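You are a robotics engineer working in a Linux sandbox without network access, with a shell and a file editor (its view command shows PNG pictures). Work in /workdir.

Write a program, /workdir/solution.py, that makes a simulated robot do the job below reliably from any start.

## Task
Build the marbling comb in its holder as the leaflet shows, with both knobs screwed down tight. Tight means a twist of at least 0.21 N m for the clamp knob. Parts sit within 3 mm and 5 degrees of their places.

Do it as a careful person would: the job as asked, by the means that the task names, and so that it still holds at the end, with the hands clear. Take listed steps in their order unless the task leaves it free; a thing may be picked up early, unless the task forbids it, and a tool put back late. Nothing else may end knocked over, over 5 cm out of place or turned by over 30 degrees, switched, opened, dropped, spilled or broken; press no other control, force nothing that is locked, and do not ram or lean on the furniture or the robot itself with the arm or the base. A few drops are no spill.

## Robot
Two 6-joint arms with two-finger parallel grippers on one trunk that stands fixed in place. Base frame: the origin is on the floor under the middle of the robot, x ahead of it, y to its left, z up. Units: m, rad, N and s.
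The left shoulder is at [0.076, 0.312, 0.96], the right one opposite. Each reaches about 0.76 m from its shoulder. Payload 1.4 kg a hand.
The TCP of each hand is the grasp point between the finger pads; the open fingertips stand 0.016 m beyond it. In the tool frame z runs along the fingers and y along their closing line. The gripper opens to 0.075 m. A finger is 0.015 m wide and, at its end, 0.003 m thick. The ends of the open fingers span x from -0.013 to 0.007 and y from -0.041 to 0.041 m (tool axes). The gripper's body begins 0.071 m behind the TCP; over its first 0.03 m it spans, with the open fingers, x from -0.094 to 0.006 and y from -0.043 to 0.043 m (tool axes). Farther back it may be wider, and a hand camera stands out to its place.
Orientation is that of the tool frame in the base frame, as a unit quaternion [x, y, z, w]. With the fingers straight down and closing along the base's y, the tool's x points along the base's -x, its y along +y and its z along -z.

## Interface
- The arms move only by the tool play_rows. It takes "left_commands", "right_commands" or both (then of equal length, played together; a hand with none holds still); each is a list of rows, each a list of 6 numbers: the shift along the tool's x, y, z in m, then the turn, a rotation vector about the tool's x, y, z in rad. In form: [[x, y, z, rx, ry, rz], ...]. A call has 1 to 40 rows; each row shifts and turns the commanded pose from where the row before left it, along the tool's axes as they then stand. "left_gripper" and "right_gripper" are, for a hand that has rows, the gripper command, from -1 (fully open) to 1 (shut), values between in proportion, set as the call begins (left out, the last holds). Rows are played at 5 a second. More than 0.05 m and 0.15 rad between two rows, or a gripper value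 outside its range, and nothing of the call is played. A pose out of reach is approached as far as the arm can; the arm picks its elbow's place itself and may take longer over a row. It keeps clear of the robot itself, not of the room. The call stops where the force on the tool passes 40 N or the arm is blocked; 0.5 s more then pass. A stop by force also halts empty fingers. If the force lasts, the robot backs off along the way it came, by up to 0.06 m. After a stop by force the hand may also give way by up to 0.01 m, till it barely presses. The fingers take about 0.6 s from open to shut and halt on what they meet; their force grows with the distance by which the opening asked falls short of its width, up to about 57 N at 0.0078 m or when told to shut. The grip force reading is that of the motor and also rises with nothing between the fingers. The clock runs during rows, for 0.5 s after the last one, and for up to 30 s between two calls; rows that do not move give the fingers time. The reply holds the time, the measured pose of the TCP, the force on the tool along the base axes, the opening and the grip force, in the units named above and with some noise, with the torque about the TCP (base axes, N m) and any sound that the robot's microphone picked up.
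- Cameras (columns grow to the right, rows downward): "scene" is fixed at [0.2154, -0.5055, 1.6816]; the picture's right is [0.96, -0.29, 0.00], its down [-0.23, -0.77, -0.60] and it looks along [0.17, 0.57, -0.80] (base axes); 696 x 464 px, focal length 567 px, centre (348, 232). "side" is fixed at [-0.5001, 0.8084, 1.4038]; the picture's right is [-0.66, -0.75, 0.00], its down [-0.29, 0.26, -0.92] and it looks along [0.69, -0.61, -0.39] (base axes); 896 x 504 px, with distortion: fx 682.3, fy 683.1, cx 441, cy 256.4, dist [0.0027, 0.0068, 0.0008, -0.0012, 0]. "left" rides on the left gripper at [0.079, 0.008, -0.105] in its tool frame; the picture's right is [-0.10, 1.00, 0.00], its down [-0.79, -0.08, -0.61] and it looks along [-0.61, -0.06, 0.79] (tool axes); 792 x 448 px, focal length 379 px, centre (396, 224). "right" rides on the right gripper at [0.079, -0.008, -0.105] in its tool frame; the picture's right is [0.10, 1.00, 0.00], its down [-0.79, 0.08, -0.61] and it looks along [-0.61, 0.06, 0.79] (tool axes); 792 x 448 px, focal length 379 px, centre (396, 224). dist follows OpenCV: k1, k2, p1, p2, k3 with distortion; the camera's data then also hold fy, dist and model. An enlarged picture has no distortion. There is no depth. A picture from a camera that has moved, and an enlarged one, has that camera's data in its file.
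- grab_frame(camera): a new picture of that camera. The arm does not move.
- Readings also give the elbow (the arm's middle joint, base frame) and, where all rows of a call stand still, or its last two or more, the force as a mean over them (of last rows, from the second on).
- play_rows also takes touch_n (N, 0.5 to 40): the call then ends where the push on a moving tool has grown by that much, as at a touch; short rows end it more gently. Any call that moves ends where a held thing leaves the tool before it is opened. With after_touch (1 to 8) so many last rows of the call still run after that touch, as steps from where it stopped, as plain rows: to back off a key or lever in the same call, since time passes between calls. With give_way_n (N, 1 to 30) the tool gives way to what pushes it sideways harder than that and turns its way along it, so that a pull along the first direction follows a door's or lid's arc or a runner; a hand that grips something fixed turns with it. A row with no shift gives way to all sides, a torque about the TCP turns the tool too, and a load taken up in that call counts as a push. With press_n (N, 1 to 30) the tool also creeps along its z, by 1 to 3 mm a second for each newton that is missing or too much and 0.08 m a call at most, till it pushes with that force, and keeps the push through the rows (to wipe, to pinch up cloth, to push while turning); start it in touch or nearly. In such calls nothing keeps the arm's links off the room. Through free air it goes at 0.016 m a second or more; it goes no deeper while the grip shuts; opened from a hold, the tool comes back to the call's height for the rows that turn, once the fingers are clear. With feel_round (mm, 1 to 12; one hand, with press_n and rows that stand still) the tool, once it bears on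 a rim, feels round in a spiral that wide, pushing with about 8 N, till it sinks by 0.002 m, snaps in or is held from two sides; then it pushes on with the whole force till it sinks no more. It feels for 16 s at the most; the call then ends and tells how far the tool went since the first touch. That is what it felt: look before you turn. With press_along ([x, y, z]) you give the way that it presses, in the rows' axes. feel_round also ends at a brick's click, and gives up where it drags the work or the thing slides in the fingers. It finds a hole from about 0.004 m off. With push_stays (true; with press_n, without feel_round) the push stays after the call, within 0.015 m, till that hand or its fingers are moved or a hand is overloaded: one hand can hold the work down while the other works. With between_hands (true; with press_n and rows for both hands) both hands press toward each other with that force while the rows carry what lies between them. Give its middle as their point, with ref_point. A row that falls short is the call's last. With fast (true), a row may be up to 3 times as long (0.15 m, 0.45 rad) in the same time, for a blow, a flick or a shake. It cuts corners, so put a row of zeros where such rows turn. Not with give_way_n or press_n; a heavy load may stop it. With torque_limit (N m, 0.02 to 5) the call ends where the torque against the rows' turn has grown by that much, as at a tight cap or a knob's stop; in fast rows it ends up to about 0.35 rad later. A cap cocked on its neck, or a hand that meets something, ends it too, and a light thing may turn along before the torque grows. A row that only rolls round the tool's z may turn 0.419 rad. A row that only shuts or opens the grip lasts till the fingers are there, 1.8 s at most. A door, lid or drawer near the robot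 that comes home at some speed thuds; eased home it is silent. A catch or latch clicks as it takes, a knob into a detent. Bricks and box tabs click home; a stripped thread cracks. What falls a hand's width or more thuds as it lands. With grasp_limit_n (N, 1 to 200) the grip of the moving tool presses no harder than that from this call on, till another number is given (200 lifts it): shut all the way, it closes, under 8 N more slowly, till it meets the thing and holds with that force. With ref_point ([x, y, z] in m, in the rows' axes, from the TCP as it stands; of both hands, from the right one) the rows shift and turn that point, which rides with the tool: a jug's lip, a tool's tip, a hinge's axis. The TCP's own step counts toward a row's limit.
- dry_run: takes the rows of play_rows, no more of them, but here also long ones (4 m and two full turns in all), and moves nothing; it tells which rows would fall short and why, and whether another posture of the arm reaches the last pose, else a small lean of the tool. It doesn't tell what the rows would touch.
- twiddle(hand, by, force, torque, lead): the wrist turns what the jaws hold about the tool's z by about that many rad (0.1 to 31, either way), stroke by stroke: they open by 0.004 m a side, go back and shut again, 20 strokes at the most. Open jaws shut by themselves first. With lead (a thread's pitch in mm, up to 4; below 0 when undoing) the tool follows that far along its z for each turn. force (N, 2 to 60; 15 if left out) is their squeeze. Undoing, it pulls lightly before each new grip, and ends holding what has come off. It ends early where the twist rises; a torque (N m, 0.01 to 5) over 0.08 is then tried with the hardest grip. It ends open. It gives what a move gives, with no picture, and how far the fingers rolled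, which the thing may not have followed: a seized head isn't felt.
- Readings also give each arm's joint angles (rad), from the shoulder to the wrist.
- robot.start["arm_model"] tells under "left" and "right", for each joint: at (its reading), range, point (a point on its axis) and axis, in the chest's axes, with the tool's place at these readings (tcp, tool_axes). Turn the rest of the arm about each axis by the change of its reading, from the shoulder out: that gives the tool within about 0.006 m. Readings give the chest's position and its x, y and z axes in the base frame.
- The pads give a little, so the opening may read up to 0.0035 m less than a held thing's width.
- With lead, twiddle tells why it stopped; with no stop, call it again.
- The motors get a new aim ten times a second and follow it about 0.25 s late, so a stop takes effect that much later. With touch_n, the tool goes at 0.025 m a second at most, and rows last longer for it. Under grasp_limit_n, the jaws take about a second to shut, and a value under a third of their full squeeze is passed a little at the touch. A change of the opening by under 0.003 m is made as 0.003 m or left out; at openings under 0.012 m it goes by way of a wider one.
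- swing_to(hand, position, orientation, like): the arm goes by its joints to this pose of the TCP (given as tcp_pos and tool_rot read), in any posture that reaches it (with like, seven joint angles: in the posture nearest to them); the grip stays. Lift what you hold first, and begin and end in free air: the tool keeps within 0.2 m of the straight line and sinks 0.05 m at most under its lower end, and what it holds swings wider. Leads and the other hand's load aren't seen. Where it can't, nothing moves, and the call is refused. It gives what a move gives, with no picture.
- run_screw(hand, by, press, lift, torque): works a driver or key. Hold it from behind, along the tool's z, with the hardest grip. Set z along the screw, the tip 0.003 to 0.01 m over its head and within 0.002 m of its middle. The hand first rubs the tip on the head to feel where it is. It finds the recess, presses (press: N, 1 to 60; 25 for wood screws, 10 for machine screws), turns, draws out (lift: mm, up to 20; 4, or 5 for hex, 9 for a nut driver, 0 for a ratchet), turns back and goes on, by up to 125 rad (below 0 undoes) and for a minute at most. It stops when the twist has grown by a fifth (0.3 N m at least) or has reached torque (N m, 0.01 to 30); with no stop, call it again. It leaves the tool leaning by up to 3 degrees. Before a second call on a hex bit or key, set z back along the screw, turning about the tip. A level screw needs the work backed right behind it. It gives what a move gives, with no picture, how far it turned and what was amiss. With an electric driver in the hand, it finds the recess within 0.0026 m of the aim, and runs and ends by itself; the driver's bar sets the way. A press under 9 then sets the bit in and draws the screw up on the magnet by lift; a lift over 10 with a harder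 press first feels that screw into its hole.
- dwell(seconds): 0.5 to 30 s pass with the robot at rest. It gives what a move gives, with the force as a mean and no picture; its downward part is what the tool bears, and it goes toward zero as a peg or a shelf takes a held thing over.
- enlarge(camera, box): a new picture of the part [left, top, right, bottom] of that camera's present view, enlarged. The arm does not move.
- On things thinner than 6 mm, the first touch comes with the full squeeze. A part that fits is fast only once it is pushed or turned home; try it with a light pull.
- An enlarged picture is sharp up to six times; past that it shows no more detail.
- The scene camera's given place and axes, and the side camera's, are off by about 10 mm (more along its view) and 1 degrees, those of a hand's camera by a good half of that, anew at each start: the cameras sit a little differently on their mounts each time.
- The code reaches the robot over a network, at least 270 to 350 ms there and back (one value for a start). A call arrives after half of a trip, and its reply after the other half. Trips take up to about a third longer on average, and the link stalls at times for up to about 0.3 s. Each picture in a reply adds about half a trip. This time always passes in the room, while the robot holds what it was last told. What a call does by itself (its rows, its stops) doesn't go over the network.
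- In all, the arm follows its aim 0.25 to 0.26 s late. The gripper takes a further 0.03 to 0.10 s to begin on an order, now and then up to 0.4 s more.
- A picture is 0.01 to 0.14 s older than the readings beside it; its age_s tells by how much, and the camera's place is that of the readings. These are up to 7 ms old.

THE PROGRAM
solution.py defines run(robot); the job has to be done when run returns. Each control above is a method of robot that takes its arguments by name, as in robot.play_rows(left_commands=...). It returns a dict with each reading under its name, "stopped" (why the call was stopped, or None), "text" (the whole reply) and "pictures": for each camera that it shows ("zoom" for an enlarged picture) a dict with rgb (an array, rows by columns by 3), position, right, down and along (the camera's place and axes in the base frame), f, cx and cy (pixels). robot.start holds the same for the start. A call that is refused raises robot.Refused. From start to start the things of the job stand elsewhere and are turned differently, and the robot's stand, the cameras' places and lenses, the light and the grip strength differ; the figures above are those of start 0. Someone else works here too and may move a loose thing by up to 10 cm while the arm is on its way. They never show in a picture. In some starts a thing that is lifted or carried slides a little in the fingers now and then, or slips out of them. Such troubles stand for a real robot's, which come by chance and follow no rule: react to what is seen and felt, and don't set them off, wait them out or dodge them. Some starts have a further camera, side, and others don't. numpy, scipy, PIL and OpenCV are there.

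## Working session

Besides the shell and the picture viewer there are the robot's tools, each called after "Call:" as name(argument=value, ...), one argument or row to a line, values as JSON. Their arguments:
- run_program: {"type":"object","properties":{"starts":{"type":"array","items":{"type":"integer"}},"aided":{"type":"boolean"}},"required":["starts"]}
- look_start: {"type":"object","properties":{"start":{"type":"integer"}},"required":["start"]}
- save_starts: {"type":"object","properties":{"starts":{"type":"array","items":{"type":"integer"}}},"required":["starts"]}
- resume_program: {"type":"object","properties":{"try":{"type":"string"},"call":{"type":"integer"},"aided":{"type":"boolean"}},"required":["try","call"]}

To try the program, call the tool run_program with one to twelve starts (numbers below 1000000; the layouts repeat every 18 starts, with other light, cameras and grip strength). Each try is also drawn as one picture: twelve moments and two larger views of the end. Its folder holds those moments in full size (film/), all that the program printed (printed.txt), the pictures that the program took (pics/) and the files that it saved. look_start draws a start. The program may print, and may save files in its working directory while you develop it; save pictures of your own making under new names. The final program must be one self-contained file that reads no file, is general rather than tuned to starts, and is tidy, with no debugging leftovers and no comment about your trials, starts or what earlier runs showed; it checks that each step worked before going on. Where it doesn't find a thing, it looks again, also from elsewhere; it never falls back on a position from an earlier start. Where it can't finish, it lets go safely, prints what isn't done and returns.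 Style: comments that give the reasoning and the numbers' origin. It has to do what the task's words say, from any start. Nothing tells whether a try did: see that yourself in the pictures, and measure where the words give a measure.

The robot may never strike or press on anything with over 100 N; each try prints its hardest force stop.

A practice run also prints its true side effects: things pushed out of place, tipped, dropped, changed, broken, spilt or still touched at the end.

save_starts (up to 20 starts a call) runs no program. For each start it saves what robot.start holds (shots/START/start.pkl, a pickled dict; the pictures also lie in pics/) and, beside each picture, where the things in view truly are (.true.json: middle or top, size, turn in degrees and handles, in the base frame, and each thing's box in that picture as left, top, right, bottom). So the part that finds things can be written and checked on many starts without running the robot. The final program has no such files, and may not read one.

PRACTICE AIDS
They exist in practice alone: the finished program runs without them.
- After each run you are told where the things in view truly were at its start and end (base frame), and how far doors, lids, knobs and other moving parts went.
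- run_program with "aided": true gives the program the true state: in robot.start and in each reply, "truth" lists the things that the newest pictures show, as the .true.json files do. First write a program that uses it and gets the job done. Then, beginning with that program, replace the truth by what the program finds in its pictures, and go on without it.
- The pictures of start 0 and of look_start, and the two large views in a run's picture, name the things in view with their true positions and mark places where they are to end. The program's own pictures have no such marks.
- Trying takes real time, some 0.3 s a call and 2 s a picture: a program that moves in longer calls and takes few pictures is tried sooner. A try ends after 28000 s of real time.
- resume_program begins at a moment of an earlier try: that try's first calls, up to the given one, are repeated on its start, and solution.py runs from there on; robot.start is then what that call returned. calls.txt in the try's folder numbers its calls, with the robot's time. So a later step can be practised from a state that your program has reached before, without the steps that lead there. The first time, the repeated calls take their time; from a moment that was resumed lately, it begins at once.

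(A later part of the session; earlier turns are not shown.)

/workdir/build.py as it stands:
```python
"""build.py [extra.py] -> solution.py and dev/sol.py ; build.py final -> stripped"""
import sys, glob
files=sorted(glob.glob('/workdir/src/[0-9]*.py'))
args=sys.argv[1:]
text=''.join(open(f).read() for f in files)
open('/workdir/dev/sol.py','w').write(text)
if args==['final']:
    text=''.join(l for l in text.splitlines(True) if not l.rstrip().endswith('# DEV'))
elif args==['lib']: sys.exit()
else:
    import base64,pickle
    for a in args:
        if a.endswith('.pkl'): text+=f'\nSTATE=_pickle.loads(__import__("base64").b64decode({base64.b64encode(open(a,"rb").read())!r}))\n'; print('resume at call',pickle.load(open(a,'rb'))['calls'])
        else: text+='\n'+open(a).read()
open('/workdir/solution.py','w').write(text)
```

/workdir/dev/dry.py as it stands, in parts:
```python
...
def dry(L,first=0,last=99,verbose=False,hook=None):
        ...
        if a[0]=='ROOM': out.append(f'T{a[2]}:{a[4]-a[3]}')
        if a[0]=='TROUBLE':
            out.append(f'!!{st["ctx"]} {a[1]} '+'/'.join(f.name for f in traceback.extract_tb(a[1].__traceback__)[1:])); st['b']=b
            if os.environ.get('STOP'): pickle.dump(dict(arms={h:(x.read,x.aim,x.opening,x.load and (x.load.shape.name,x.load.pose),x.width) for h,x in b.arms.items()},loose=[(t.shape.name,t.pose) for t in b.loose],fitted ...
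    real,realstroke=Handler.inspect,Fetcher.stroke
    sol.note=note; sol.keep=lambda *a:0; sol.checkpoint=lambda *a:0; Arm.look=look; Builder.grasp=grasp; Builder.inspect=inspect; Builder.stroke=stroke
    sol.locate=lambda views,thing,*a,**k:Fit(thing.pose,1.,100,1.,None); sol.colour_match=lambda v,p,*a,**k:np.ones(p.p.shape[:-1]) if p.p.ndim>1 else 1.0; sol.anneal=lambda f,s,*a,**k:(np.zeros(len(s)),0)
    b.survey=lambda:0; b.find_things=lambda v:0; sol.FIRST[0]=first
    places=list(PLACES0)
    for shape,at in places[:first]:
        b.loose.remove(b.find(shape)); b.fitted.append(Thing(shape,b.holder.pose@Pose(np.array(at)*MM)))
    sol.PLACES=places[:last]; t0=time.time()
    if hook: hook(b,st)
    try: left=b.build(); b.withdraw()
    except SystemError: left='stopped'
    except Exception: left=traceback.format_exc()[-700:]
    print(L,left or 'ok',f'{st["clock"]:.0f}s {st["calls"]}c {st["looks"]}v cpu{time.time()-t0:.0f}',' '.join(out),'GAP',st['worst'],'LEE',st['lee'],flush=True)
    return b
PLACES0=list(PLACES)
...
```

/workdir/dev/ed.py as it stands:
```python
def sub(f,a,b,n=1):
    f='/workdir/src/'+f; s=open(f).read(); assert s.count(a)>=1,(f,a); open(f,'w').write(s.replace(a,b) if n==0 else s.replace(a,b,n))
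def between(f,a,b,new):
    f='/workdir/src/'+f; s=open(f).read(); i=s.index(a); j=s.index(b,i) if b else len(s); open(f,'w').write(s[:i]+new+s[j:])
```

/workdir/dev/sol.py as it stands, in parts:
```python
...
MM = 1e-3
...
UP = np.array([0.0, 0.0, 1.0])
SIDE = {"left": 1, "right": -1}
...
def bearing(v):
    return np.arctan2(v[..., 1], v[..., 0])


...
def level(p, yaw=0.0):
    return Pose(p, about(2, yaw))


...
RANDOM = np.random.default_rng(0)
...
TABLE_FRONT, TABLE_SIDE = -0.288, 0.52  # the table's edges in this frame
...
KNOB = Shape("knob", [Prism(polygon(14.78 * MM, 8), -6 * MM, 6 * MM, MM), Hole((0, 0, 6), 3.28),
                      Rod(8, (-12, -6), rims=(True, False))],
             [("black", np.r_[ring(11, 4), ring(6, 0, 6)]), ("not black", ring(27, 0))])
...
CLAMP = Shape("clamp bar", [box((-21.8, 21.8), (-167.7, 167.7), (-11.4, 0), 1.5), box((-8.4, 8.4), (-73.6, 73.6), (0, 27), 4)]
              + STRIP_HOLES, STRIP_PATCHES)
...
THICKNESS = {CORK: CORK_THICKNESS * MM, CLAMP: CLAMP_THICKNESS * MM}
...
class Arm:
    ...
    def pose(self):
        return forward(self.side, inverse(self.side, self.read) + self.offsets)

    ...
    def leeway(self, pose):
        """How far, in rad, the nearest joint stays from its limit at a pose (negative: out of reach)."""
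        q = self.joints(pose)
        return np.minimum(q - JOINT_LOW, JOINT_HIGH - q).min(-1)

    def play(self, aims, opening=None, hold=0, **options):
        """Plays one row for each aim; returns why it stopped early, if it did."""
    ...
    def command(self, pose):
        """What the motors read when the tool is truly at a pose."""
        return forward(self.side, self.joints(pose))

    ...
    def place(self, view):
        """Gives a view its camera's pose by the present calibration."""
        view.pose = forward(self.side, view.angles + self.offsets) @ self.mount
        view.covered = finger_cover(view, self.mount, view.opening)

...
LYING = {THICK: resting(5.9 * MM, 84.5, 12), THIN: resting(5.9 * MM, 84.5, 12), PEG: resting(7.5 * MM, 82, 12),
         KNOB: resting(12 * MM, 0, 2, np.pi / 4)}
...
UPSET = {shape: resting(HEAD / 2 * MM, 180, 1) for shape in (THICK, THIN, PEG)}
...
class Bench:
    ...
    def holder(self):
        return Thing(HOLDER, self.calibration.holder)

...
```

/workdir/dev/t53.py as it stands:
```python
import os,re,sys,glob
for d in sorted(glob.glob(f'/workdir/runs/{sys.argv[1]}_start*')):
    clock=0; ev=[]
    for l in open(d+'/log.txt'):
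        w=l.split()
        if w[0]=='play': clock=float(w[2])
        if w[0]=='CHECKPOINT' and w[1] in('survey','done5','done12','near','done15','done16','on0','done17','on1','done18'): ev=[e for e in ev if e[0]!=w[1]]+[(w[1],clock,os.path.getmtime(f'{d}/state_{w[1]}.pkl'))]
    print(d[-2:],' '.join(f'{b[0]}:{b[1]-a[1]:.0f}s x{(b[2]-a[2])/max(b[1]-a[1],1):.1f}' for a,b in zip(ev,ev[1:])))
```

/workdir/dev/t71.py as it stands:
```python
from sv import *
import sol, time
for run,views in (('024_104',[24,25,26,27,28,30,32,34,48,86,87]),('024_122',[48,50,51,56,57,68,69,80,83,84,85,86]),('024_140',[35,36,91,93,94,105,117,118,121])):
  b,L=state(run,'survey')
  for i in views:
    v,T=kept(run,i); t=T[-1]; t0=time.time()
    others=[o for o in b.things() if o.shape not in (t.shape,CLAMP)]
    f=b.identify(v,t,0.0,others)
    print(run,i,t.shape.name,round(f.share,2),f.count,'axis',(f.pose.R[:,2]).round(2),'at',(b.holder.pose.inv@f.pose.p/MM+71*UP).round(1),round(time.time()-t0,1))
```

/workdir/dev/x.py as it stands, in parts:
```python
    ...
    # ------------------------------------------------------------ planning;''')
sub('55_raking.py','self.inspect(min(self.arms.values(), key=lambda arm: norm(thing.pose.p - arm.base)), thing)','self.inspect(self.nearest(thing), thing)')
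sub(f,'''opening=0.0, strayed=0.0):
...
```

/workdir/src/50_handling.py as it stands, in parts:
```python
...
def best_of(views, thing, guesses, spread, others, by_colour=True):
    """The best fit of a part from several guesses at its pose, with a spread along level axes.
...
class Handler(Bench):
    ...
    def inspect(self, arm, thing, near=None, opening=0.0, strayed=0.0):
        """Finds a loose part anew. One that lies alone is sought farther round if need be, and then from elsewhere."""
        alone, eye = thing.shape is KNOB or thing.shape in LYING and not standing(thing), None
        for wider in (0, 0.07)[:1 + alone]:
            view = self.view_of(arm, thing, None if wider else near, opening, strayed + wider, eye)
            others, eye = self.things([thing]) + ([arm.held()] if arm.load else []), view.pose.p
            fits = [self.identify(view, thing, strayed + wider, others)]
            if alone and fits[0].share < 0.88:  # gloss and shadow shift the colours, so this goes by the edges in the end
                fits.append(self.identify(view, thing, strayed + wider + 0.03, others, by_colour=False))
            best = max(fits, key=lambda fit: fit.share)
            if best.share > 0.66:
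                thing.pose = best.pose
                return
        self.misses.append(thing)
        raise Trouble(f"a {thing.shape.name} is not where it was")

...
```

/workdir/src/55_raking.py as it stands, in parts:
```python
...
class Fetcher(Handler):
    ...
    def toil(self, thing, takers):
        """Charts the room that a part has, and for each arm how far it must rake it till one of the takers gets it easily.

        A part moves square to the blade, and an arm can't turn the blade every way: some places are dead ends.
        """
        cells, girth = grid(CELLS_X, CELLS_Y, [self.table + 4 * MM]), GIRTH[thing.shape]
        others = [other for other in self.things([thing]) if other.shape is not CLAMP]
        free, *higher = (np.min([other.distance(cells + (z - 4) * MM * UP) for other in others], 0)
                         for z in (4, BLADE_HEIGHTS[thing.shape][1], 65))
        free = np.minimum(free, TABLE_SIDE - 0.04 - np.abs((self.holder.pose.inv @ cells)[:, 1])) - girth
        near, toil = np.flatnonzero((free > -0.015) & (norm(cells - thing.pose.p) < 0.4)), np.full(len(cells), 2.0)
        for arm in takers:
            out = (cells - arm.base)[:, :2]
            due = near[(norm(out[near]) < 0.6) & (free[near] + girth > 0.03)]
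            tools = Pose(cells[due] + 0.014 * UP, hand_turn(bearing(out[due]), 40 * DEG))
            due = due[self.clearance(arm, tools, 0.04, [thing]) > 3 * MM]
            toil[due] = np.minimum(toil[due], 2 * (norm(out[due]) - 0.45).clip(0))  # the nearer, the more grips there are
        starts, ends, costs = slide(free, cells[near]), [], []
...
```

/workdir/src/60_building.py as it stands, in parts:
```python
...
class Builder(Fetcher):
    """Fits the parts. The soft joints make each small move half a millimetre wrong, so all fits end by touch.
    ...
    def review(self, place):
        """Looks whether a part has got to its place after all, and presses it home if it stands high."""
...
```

```bash
cd /workdir/dev; cat > p1.py <<'E'
from ed import *
between('60_building.py','''        arm.load, eased = None''','''        arm.play(arm.command(eased + way * MM))''','''        arm.load, eased = None, arm.pose + MM * UP
        for aside in np.array([-1, -0.6, 1, 0]) * SIDE[arm.side] * (place.shape is CLAMP):  # whichever the joints allow
            way = np.r_[np.linspace((0, 10 * aside, 0), (0, 20 * aside, 0), 2), np.linspace((-4, 27 * aside, 0), (-40, 85 * aside, 0), 8)]
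            if arm.leeway(eased + np.r_[way, way[-1:] - [18, 0, 0]] * MM).min() > 0.03:
                break
''')
E
python p1.py; cd ..; python build.py lib; cd dev; python - <<'E'
s=open('dry.py').read()
s=s.replace("    places=list(PLACES0)\n","    b.review=lambda place:Builder.review(b,place) if place.shape in THICKNESS or place in b.fitted else None\n    if os.environ.get('SEED'): sol.RANDOM.bit_generator.state=np.random.default_rng(int(os.environ['SEED'])).bit_generator.state\n    places=list(PLACES0)\n")
open('dry.py','w').write(s)
E
cat all.txt | grep -E "^(8|16|17) " | cut -c1-420; (F=13 T=14 VV=1 OMP_NUM_THREADS=1 timeout 570 python dry.py 14 > o1.txt 2>&1 & F=13 T=14 VV=1 OMP_NUM_THREADS=1 timeout 570 python dry.py 2 > o2.txt 2>&1; wait); grep -v "^viewpoint" o1.txt | cut -c1-140; grep -v "^viewpoint" o2.txt | cut -c1-140
```

```text
STEP 13 guide peg 0.0 1
toil [0.75 0.45]
PLAN clamp bar right 0.18 [-0.  40.  19.3] [ 127. -127.   -0.] None
STROKE right 0.03 [ 80. -15.   5.] [-13. -69.   0.] 67 0.035 to [ 65. -94.]
STROKE right 0.043 [ 84. -45.   8.] [-17. -99.   0.] 61 0.035 to [  48. -145.]
STROKE right 0.059 [  77. -116.    7.] [-10. -81.   0.] 58 0.09 to [  48. -197.]
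STROKE right 0.036 [ 130. -247.    7.] [-81.  27.   0.] 10 0.09 to [  39. -210.]
STROKE right 0.042 [  87. -233.    8.] [-124.   12.    0.] 2 0.09 to [ -45. -223.]
STROKE right 0.027 [ -32. -240.    6.] [-35.  21.   0.] 54 0.035 to [ -87. -195.]
STROKE right 0.015 [ -73. -153.    7.] [-37. -57.   0.] 44 0.06 to [-128. -204.]
toil [0.19 0.49]
PLAN clamp bar right 0.53 [ 0.      0.2976 19.5885] [ 122. -122.  -11.] [ 0.4296 -0.014   0.7826]
PLAN clamp bar left 0.54 [  0.     -40.4052  20.4294] [-116. -116.   21.] None
STROKE left 0.124 [-115. -203.    6.] [-41.   5.   0.] -19 0.035 to [-169. -208.]
STROKE left 0.01 [-142. -198.    7.] [-79.  23.   0.] -19 0.035 to [-229. -171.]
STROKE left 0.008 [-205. -199.    7.] [-34.  21.   0.] -19 0.035 to [-245. -170.]
STROKE left 0.004 [-218. -201.    7.] [-41.  39.   0.] -31 0.035 to [-262. -150.]
TROUBLE a guide peg is out of reach persist:2544/insert:2211/fetch_for:2093/fetch:2048
toil [0. 0.]
PLAN clamp bar left 0.04 [ 0.     -0.2976 19.5885] [-122. -122.   11.] None
STROKE left 0.01 [-224. -160.    7.] [-81.  21.   0.] -12 0.035 to [-313. -133.]
STROKE left 0.009 [-260. -165.    7.] [-56.  25.   0.] -14 0.035 to [-324. -136.]
STROKE left 0.009 [-335. -172.    7.] [23. 46.  0.] -107 0.035 to [-307. -119.]
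STROKE left 0.006 [-311. -133.    7.] [ 4. 28.  0.] -106 0.035 to [-311.  -94.]
STROKE left 0.008 [-260. -155.    7.] [-47.  39.   0.] -18 0.035 to [-311. -105.]
STROKE left 0.008 [-328. -165.    7.] [30. 57.  0.] -107 0.035 to [-298.  -99.]
STROKE left 0.007 [-304. -149.    7.] [19. 46.  0.] -101 0.035 to [-294.  -92.]
STROKE left 0.005 [-261. -102.    7.] [-51.  -3.   0.] -15 0.035 to [-317.  -89.]
toil [0. 0.]
PLAN clamp bar right 0.04 [ 0.      0.2976 19.5885] [ 122. -122.  -11.] [ 0.4319 -0.094   0.7826]
PLAN clamp bar right 0.04 [-0.     19.7024 19.5885] [-122.  122.  -11.] None
STROKE right 0.006 [-314.  -43.    7.] [-10. -50.   0.] 90 0.035 to [-321. -102.]
STROKE right 0.004 [-331.  -88.    6.] [ -5. -30.   0.] 87 0.035 to [-341. -126.]
STROKE right 0.004 [-309. -129.    6.] [-30.  12.   0.] -32 0.035 to [-350. -117.]
STROKE right 0.005 [-282. -129.    7.] [-67.  13.   0.] -32 0.035 to [-350. -100.]
STROKE right 0.003 [-347.  -64.    7.] [-17. -37.   0.] 91 0.035 to [-352. -109.]
STROKE right 0.002 [-333.  -73.    7.] [-25. -44.   0.] 86 0.035 to [-355. -126.]
STROKE right 0.003 [-323. -103.    7.] [-15. -25.   0.] -32 0.035 to [-351. -157.]
STROKE right 0.003 [-302.  -98.    7.] [-44. -38.   0.] -32 0.035 to [-356. -166.]
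TROUBLE a guide peg is out of reach persist:2544/insert:2211/fetch_for:2093/fetch:2048
toil [0. 0.]
PLAN clamp bar right 0.04 [ 0.      0.2976 19.5885] [ 122. -122.  -11.] [ 0.4296 -0.014   0.7826]
PLAN clamp bar left 0.04 [ 0.     -0.2976 19.5885] [-122. -122.   11.] None
STROKE left 0.009 [-351. -180.    7.] [14. 33.  0.] -120 0.035 to [-333. -138.]
STROKE left 0.009 [-331. -160.    7.] [28. 47.  0.] -113 0.035 to [-300. -105.]
STROKE left 0.004 [-299. -160.    7.] [-13.  65.   0.] -111 0.035 to [-315.  -83.]
toil [0. 0.]
PLAN clamp bar right 0.05 [ 0.      0.2976 19.5885] [ 122. -122.  -11.] [ 0.4324 -0.11    0.7826]
PLAN clamp bar right 0.05 [-0.     39.7024 19.5885] [-122.  122.  -11.] None
STROKE right 0.009 [-269.  -57.    7.] [-73. -11.   0.] -20 0.035 to [-349.  -58.]
STROKE right 0.006 [-328.  -15.    7.] [-25. -64.   0.] 95 0.035 to [-350.  -87.]
STROKE right 0.003 [-362.  -54.    9.] [-15. -41.   0.] 90 0.035 to [-364. -105.]
STROKE right 0.003 [-347.  -45.    7.] [-27. -60.   0.] 91 0.035 to [-375. -114.]
STROKE right 0.001 [-296. -130.    6.] [-69.  30.   0.] 86 0.035 to [-395.  -90.]
STROKE right 0.001 [-358.  -71.    5.] [-25.  -6.   0.] 94 0.035 to [-414.  -72.]
STROKE right 0.001 [-366.  -52.    6.] [-37. -22.   0.] 97 0.035 to [-436.  -68.]
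TROUBLE a guide peg is out of reach persist:2544/insert:2211/fetch_for:2093/fetch:2048
toil [0. 0.]
TROUBLE a clamp bar is out of reach persist:2544/insert:2211/fetch_for:2093/fetch:2045/rake:2011/fetch:2048
toil [0. 0.]
TROUBLE a clamp bar is out of reach persist:2544/insert:2211/fetch_for:2093/fetch:2045/rake:2011/fetch:2048
toil [0. 0.]
TROUBLE a clamp bar is out of reach persist:2544/insert:2211/fetch_for:2093/fetch:2045/rake:2011/fetch:2048
14 ok 1309s 483c 132v cpu366 13:clampr0.18 ~r0.03 ~r0.043 ~r0.059 ~r0.036 ~r0.042 ~r0.027 ~r0.015 13:clampr0.53> ~l0.124 ~l0.01 ~l0.008 ~l0.
STEP 13 guide peg 0.0 1
toil [0.56 0.26]
PLAN clamp bar right 0.61 [-0.  40.  19.3] [ 127. -127.   -0.] None
STROKE right 0.107 [ 162. -202.    7.] [-88. -99.   0.] 47 0.035 to [  62. -302.]
STROKE right 0.054 [ 108. -263.    5.] [-102.  -80.    0.] 36 0.035 to [  -9. -339.]
STROKE right 0.085 [  31. -335.    6.] [-104.  -33.    0.] 23 0.035 to [ -81. -375.]
STROKE right 0.017 [ -49. -372.    7.] [-46. -21.   0.] 23 0.035 to [-103. -397.]
STROKE right 0.01 [ -99. -459.    7.] [-11.  69.   0.] -74 0.035 to [-113. -381.]
STROKE right 0.01 [-124. -426.    7.] [-5. 55.  0.] -77 0.035 to [-133. -363.]
STROKE right 0.009 [ -96. -414.    7.] [-32.  61.   0.] -75 0.035 to [-134. -346.]
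STROKE right 0.008 [-107. -407.    6.] [-30.  74.   0.] -73 0.035 to [-143. -326.]
toil [0. 0.]
PLAN clamp bar right 0.06 [-0.     39.7024 19.5885] [-122.  122.  -11.] None
STROKE right 0.01 [-119. -355.    7.] [-31.  66.   0.] -64 0.035 to [-154. -281.]
STROKE right 0.01 [-135. -305.    7.] [-30.  60.   0.] -64 0.035 to [-170. -238.]
STROKE right 0.01 [-159. -256.    7.] [-19.  28.   0.] -59 0.035 to [-183. -220.]
STROKE right 0.01 [-142. -247.    7.] [-21.  31.   0.] -58 0.035 to [-168. -208.]
STROKE right 0.01 [-151. -241.    7.] [-25.  42.   0.] -56 0.035 to [-180. -192.]
STROKE right 0.01 [-140. -209.    6.] [-28.  31.   0.] -52 0.035 to [-176. -173.]
STROKE right 0.007 [-114. -187.    6.] [-112.   60.    0.] -40 0.035 to [-240. -131.]
STROKE right 0.108 [-207. -125.    6.] [-43.  14.   0.] -35 0.035 to [-260. -110.]
TROUBLE a guide peg is out of reach persist:2544/insert:2211/fetch_for:2093/fetch:2048
toil [0.02 0.32]
PLAN clamp bar left 0.16 [  0.     -40.2976  19.5885] [-122. -122.   11.] None
STROKE left 0.026 [-208. -111.    7.] [-70.  15.   0.] -16 0.06 to [-286.  -91.]
STROKE left 0.01 [-297. -131.    7.] [17. 43.  0.] -108 0.035 to [-277.  -79.]
STROKE left 0.02 [-257.  -98.    7.] [-3. 57.  0.] -89 0.035 to [-258.  -32.]
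STROKE left 0.008 [-249.  -44.    7.] [-28.  16.   0.] -22 0.035 to [-285.  -25.]
STROKE left 0.007 [-287.  -60.    7.] [ 5. 26.  0.] -102 0.035 to [-291.  -23.]
STROKE left 0.007 [-309.  -76.    7.] [16. 40.  0.] -108 0.035 to [-293.  -26.]
STROKE left 0.005 [-302.  -57.    7.] [ 8. 40.  0.] -101 0.035 to [-296.   -7.]
STROKE left 0.007 [-294.  -61.    7.] [ 6. 31.  0.] -103 0.035 to [-294.  -19.]
toil [0. 0.]
PLAN clamp bar right 0.06 [-0.  -0.  19.3] [ 127. -127.   -0.] [ 0.3537 -0.0001  0.7822]
PLAN clamp bar left 0.06 [ -0.  -40.   19.3] [-127. -127.    0.] None
STROKE left 0.01 [-327.  -64.    7.] [32. 81.  0.] -110 0.035 to [-293.   27.]
STROKE left 0.009 [-231.   55.    7.] [-60.  -2.   0.] -2 0.125 to [-300.   50.]
STROKE left 0.008 [-301.   12.    7.] [ 3. 34.  0.] -112 0.035 to [-297.   55.]
STROKE left 0.007 [-306.    9.    7.] [ 9. 59.  0.] -111 0.035 to [-294.   76.]
STROKE left 0.004 [-290.   12.    6.] [-11.  62.   0.] -110 0.035 to [-303.   83.]
STROKE left 0.003 [-300.  103.    9.] [-27. -89.   0.] -104 0.035 to [-322.   -8.]
STROKE left 0.009 [-356.  -28.    7.] [32. 41.  0.] -113 0.035 to [-325.   23.]
STROKE left 0.009 [-332.   -5.    7.] [14. 37.  0.] -113 0.035 to [-312.   40.]
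TROUBLE a guide peg is out of reach persist:2544/insert:2211/fetch_for:2093/fetch:2048
PLAN guide peg right 0.4 [-11.5485  -0.      -4.7835] [  0. -68.   0.] [ 0.3971 -0.3425  0.7572]
PLAN guide peg right 0.79 [-10.8253  -0.       6.25  ] [  -0. -120.   -0.] None
2 ok 958s 348c 76v cpu310 ~r0.107 ~r0.054 ~r0.085 ~r0.017 ~r0.01 ~r0.01 ~r0.009 ~r0.008 13:clampr0.06 ~r0.01 ~r0.01 ~r0.01 ~r0.01 ~r0.01 ~r0
```

```bash
cd /workdir/dev; cat > p1.py <<'E'
from ed import *
between('50_handling.py','''            axis, tilt = pose.R[:, 2]''','''        best = best_of([view], thing, guesses[:2]''','''            axis, tilt = pose.R[:, 2], 3 if shape is KNOB else 2
            rests = [level((0, 0, 0), bearing(axis)) @ rest for rest in LYING[shape] + UPSET[shape]]
            rests.sort(key=lambda rest: -rest.R[:, 2] @ axis)
            guesses, spread = [rest + (pose.p - rests[0].p) for rest in rests], [slip, slip, 0.7, tilt, tilt, 9]
''')
E
python p1.py; cd ..; python build.py lib; cd dev; pkill -f dry.py; (F=13 T=15 VV=1 OMP_NUM_THREADS=1 timeout 570 python dry.py 14 > o1.txt 2>&1 & (F=13 T=15 OMP_NUM_THREADS=1 timeout 570 python dry.py 2 8; python t71.py) > o2.txt 2>&1; wait); grep -v "^viewpoint" o1.txt | cut -c1-140; grep -v "^viewpoint" o2.txt | cut -c1-160 | awk 'NR<3 || NR%3==0'
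```

```text
STEP 13 guide peg 0.0 1
toil [0.75 0.45]
PLAN clamp bar right 0.23 [-0.  40.  19.3] [ 127. -127.   -0.] None
STROKE right 0.043 [68. -4.  7.] [  1. -82.   0.] 69 0.035 to [ 65. -95.]
STROKE right 0.052 [ 68. -26.   7.] [ -0. -87.   0.] 64 0.035 to [  75. -128.]
STROKE right 0.058 [ 75. -82.   5.] [  -8. -106.    0.] 58 0.09 to [  48. -188.]
STROKE right 0.018 [  80. -145.    6.] [-28. -50.   0.] -32 0.09 to [  38. -223.]
STROKE right 0.041 [  92. -246.    7.] [-127.   20.    0.] 6 0.09 to [ -43. -225.]
PLAN guide peg right 0.44 [11.3288 -0.      5.2827] [  0. 115.   0.] [ 0.4701 -0.4395  0.7585]
PLAN guide peg right 0.8 [-9.5756 -0.      8.0348] [  -0. -130.   -0.] None
STEP 14 guide peg 178.79999999999993 63
PLAN guide peg left 0.46 [10.5424 -0.      6.7162] [  0. 123.   0.] [0.5254 0.3206 0.7579]
PLAN guide peg left 0.81 [-9.5756 -0.      8.0348] [  -0. -130.   -0.] None
14 ok 242s 99c 24v cpu66 13:clampr0.23 ~r0.043 ~r0.052 ~r0.058 ~r0.018 ~r0.041 13:guider0.44> 14:guidel0.46> GAP (0.0025, ['take', 'rise'], 
2 ok 181s 77c 21v cpu38 ~r0.107 ~r0.054 13:guider0.66> 14:guider0.53> GAP (0.0038, ['descend', 'settle'], '13') LEE (0.15, ['fetch', 'rake'], '13')
8 ok 219s 92c 23v cpu64 13:clampl0.51> ~r0.093 ~r0.081 13:guider0.67> 14:guidel0.65> GAP (0.0037, ['descend', 'settle'], '13') LEE (0.15, ['fetch', 'rake'], '13
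024_104 24 guide peg 0.99 284 axis [ 0.1  -0.98  0.16] at [ 107.7 -180.5   10. ] 0.5
024_104 27 guide peg 0.97 265 axis [ 0.01 -0.01 -1.  ] at [  71.  -235.9    5.2] 3.8
024_104 32 guide peg 0.94 242 axis [-0. -0. -1.] at [ -21.9 -229.2    4.1] 3.8
024_104 86 guide peg 0.95 246 axis [-0.   -0.01 -1.  ] at [-160.8 -375.     3.4] 3.9
024_122 50 knob 0.97 225 axis [0.11 0.01 0.99] at [ 51.7 111.1  11.8] 0.6
024_122 57 knob 0.93 232 axis [0.11 0.06 0.99] at [ 50.1 200.7  12.8] 0.9
024_122 80 knob 0.92 226 axis [0.11 0.07 0.99] at [ 49.7 202.1  11.8] 0.9
024_122 85 knob 0.91 213 axis [0. 0. 1.] at [ -7.  275.6  10.8] 0.6
024_140 36 guide peg 0.9 256 axis [ 0.69 -0.71  0.15] at [ 105.9 -186.3    8.5] 0.6
024_140 94 knob 0.39 81 axis [-0.05 -0.99 -0.16] at [-154.8 -144.    15.8] 6.7
024_140 118 knob 0.99 229 axis [0.11 0.   0.99] at [ 50.1 108.7  12.6] 0.6
```

```bash
cd /workdir/dev; cat > p1.py <<'E'
from ed import *
sub('50_handling.py','''                thing.pose = best.pose
                return''','''                sunk = self.table - MM - (best.pose @ thing.shape.skin)[:, 2].min()  # by the joints' play; it would rule out all grips
                thing.pose = best.pose + max(sunk, 0) * UP
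                return''')
sub('55_raking.py','''        free = np.minimum(free, TABLE_SIDE - 0.04 - np.abs((self.holder.pose.inv @ cells)[:, 1])) - girth''',
'''        x, y, _ = (self.holder.pose.inv @ cells).T
        free = np.min([free, TABLE_SIDE - 0.04 - np.abs(y), x - TABLE_FRONT - 0.03], 0) - girth  # the table's edges count as walls''')
E
python p1.py; cd ..; python build.py lib; grep -H "^END" runs/023_start*/log.txt | cut -c6-120; for d in runs/023_start*; do echo -n "$(basename $d) $(date -r $d/log.txt +%H:%M) "; done; echo; ls -l --time-style=+%H:%M runs/023_start72/state_survey.pkl; cd dev; python t53.py 023 | tail -14
```

```text
023_start72/log.txt:END ['clamp bar', 'knob', 'knob'] 1752.5 325 242
023_start74/log.txt:END [] 1961.0 255 241
023_start76/log.txt:END [] 2001.8 246 241
023_start77/log.txt:END [] 2099.2 240 241
023_start78/log.txt:END [] 2585.5 391 241
023_start80/log.txt:END [] 2097.4 294 241
023_start81/log.txt:END [] 2524.1 319 242
023_start83/log.txt:END [] 2265.9 386 241
023_start85/log.txt:END [] 2134.4 300 242
023_start86/log.txt:END [] 3278.7 584 242
023_start88/log.txt:END [] 2617.7 367 241
023_start89/log.txt:END ['cork strip', 'clamp bar', 'knob', 'knob'] 1625.4 314 240
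023_start72 10:04 023_start74 11:36 023_start76 11:44 023_start77 11:55 023_start78 12:38 023_start80 11:49 023_start81 13:17 023_start83 12:05 023_start85 12:08 023_start86 13:24 023_start88 13:28 023_start89 09:52 
-rw-r--r-- 1 agent agent 6007 08:26 runs/023_start72/state_survey.pkl
72 done5:299s x2.9 done12:304s x3.2 near:325s x3.4 done15:106s x5.0
74 done5:297s x3.0 done12:341s x3.3 near:303s x3.5 done15:94s x4.3 done16:95s x4.2 on0:46s x5.3 done17:285s x11.3 on1:45s x4.3 done18:373s x10.0
76 done5:293s x3.0 done12:288s x3.3 near:103s x3.3 done15:392s x3.6 done16:128s x4.2 on0:34s x5.7 done17:302s x12.9 on1:42s x5.5 done18:342s x10.1
77 done5:324s x3.0 done12:326s x3.3 near:163s x3.4 done15:92s x4.4 done16:372s x3.5 on0:40s x4.6 done17:295s x10.2 on1:42s x4.1 done18:366s x13.2
78 done5:424s x2.9 done12:336s x3.3 near:494s x3.8 done15:138s x4.0 done16:142s x5.4 on0:40s x5.1 done17:409s x10.5 on1:127s x7.4 done18:392s x10.5
80 done5:287s x3.0 done12:368s x3.5 near:339s x3.6 done15:93s x5.2 done16:101s x4.4 on0:57s x7.3 done17:354s x11.6 on1:142s x3.6 done18:280s x10.0
81 done5:281s x3.0 done12:394s x3.6 near:467s x3.5 done15:106s x5.3 done16:132s x7.9 on0:159s x10.1 done17:440s x11.2 on1:54s x4.4 done18:411s x12.5
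83 done5:282s x3.1 done12:350s x3.3 near:520s x3.9 done15:121s x3.9 done16:114s x4.5 on0:60s x7.0 done17:298s x11.1 on1:52s x4.3 done18:384s x10.9
85 done5:285s x3.1 done12:343s x3.5 near:359s x3.6 done15:75s x4.4 done16:90s x4.7 on0:45s x5.4 done17:388s x10.8 on1:78s x3.8 done18:394s x11.4
86 done5:290s x3.0 done12:318s x3.4 near:1400s x3.4 done15:131s x4.5 done16:152s x5.1 on0:41s x4.1 done17:369s x12.1 on1:96s x7.4 done18:401s x11.1
88 done5:310s x3.0 done12:322s x3.3 near:428s x3.8 done15:109s x5.0 done16:484s x7.1 on0:50s x5.4 done17:383s x12.6 on1:58s x5.9 done18:394s x12.8
89 done5:300s x3.1 done12:335s x3.5 near:305s x3.5
```

```bash
cd /workdir/dev; (F=13 OMP_NUM_THREADS=1 timeout 570 python dry.py 14 1 3 0 7 > o1.txt 2>&1 & F=13 OMP_NUM_THREADS=1 timeout 570 python dry.py 8 16 17 2 15 > o2.txt 2>&1; wait); cat o1.txt o2.txt | cut -c1-300
```

```text
14 ok 666s 260c 65v cpu127 13:clampr0.23 ~r0.043 ~r0.052 ~r0.058 ~r0.018 ~r0.041 13:guider0.44> 14:guidel0.41 15:clampl0.42 ~l0.137 ~l0.06 16:clampl0.37 T45:93 T55:93 GAP (-0.0072, ['fetch_strip', 'hand_over'], '16') LEE (0.0, ['park', 'go'], '15')
1 ok 483s 191c 54v cpu36 14:guidel0.73> ~l0.12 16:clampl0.36 T55:93 T45:96 GAP (-0.0073, ['fetch_strip', 'hand_over'], '16') LEE (0.0, ['park', 'go'], '16')
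3 ok 543s 217c 58v cpu40 13:guider0.74> 14:guidel0.62> ~l0.12 16:clampl0.37 T50:93 T45:96 GAP (-0.0073, ['fetch_strip', 'hand_over'], '16') LEE (0.0, ['park', 'go'], '16')
0 ok 472s 168c 50v cpu46 14:clampl0.28 ~l0.054 16:clampr0.33 T45:137 T50:136 GAP (-0.0077, ['fetch_strip', 'hand_over'], '16') LEE (-0.0, ['park', 'go'], '16')
7 ok 462s 173c 50v cpu26 16:clampl0.36 T55:136 T45:137 GAP (-0.0073, ['fetch_strip', 'hand_over'], '16') LEE (0.02, ['park', 'go'], '16')
8 ok 569s 226c 59v cpu83 13:clampl0.51> ~r0.102 ~r0.113 13:guider0.65> 14:guidel0.65> 16:clampl0.36 T45:96 T45:137 GAP (-0.0073, ['fetch_strip', 'hand_over'], '16') LEE (-0.0, ['park', 'go'], '16')
16 ok 570s 225c 59v cpu82 13:guider0.39> 15:clampr0.55> ~r0.119 ~r0.155 15:knobr0.31 16:clampr0.37 T45:93 T45:93 GAP (-0.0077, ['fetch_strip', 'hand_over'], '16') LEE (0.08, ['rake', 'go'], '15')
17 ok 504s 202c 56v cpu40 13:guider0.65> ~r0.12 16:clampl0.37 T45:93 T45:93 GAP (-0.0073, ['fetch_strip', 'hand_over'], '16') LEE (0.0, ['park', 'go'], '16')
2 ok 482s 188c 54v cpu45 ~r0.103 13:guider0.64> 14:guider0.59> 16:clampr0.36 T45:139 T45:96 GAP (-0.0077, ['fetch_strip', 'hand_over'], '16') LEE (0.1, ['fetch_strip', 'hand_over'], '16')
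15 ok 393s 147c 46v cpu19 16:clampl0.37 T45:93 T50:93 GAP (-0.0073, ['fetch_strip', 'hand_over'], '16') LEE (0.09, ['fetch_strip', 'hand_over'], '16')
```

```bash
cd /workdir; ls; cat src/05_dev.py; cat build.py; ps aux | grep -c python; free -m
```

```text
build.py
dev
pics
runs
shots
solution.py
solution_023.py
src
src_021
src_023
src_024
start0
v
import pickle as _pickle, time as _time, os as _os  # DEV
import numpy as _np  # DEV
_np.set_printoptions(precision=4, suppress=True, linewidth=200)  # DEV
_LOG = None  # DEV
_VIEWS = []  # DEV
_ONLINE = [False]  # DEV
def note(*a):  # DEV
    global _LOG  # DEV
    if not _ONLINE[0]: return print(*a) if _os.environ.get('V') else None  # DEV
    _LOG = _LOG or open('log.txt', 'w')  # DEV
    print(*a, file=_LOG, flush=True)  # DEV
def keep_view(v, mount):  # DEV
    _VIEWS.append(dict(side=v.side, angles=v.angles, opening=v.opening, p=v.pose.p, R=v.pose.R, white=v.white, mount=(mount.p, mount.R)))  # DEV
    v.number = len(_VIEWS) - 1; note('view', v.number)  # DEV
    if _ONLINE[0]: _pickle.dump(_VIEWS, open('views.pkl', 'wb'))  # DEV
def dump_views(name, views, **more):  # DEV
    _pickle.dump(dict(views=[dict(side=v.side, p=v.pose.p, R=v.pose.R, f=v.f, c=v.centre, white=v.white, covered=_np.packbits(v.covered), rgb=(v.rgb // 255).astype("u1")) for v in views], **more), open(name, 'wb'))  # DEV
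UNITS = _np.r_[[1e-3] * 3, [_np.pi / 180] * 3]  # DEV
_KEPT = []  # DEV
def keep(view, *things):  # DEV
    _KEPT.append((view.number, [(t.shape.name, t.pose.p, t.pose.R) for t in things]))  # DEV
    if _ONLINE[0]: _pickle.dump(_KEPT, open('kept.pkl', 'wb'))  # DEV
class Counting:  # DEV
    def __init__(s, robot): s.robot, s.start, s.Refused, s.calls = robot, robot.start, robot.Refused, 0  # DEV
    def __getattr__(s, name):  # DEV
        def call(**k):  # DEV
            s.calls += 1; s.last = getattr(s.robot, name)(**k); return s.last  # DEV
        return call  # DEV
def checkpoint(b, name):  # DEV
    P = lambda T: (_np.array(T.p), _np.array(T.R)); T = lambda t: t and (t.shape.name, P(t.pose))  # DEV
    calls = getattr(b.arms['left'].robot, 'calls', 0); note('CHECKPOINT', name, calls)  # DEV
    arms = {h: dict(offsets=a.offsets, white=a.white, width=a.width, picture_shift=a.picture_shift, mount=P(a.mount), aim=P(a.aim), load=T(a.load), lens={k: v for k, v in a.lens.items() if k != 'rgb'}) for h, a in b.arms.items()}  # DEV
    if _ONLINE[0]: _pickle.dump(dict(calls=calls, arms=arms, holder=P(b.holder.pose), loose=list(map(T, b.loose)), fitted=list(map(T, b.fitted)), leaflet=T(b.leaflet), at_work=[a.side for a in b.at_work]), open(f'state_{name}.pkl', 'wb'))  # DEV
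def restore(kind, robot, d):  # DEV
    S = {x.name: x for x in list(globals().values()) if isinstance(x, Shape)}; T = lambda t: t and Thing(S[t[0]], Pose(*t[1]))  # DEV
    robot.start = dict(robot.dwell(seconds=0.5), pictures={h: dict(a['lens'], rgb=_np.full((448, 792, 3), 128, _np.uint8)) for h, a in d['arms'].items()})  # DEV
    b = kind(robot); robot.calls += d['calls']  # DEV
    for h, a in d['arms'].items(): vars(b.arms[h]).update(a, mount=Pose(*a['mount']), aim=Pose(*a['aim']), load=T(a['load']), lens=robot.start['pictures'][h])  # DEV
    b.calibration.holder, b.loose, b.fitted, b.leaflet, b.at_work = Pose(*d['holder']), list(map(T, d['loose'])), list(map(T, d['fitted'])), T(d['leaflet']), {b.arms[h] for h in d['at_work']}  # DEV
    return b  # DEV
FIRST = [0]  # DEV
LIMIT = [4500]  # DEV
"""build.py [extra.py] -> solution.py and dev/sol.py ; build.py final -> stripped"""
import sys, glob
files=sorted(glob.glob('/workdir/src/[0-9]*.py'))
args=sys.argv[1:]
text=''.join(open(f).read() for f in files)
open('/workdir/dev/sol.py','w').write(text)
if args==['final']:
    text=''.join(l for l in text.splitlines(True) if not l.rstrip().endswith('# DEV'))
elif args==['lib']: sys.exit()
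else:
    import base64,pickle
    for a in args:
        if a.endswith('.pkl'): text+=f'\nSTATE=_pickle.loads(__import__("base64").b64decode({base64.b64encode(open(a,"rb").read())!r}))\n'; print('resume at call',pickle.load(open(a,'rb'))['calls'])
        else: text+='\n'+open(a).read()
open('/workdir/solution.py','w').write(text)
2
               total        used        free      shared  buff/cache   available
Mem:            3984         383        3233          13         612        3601
Swap:              0           0           0
```

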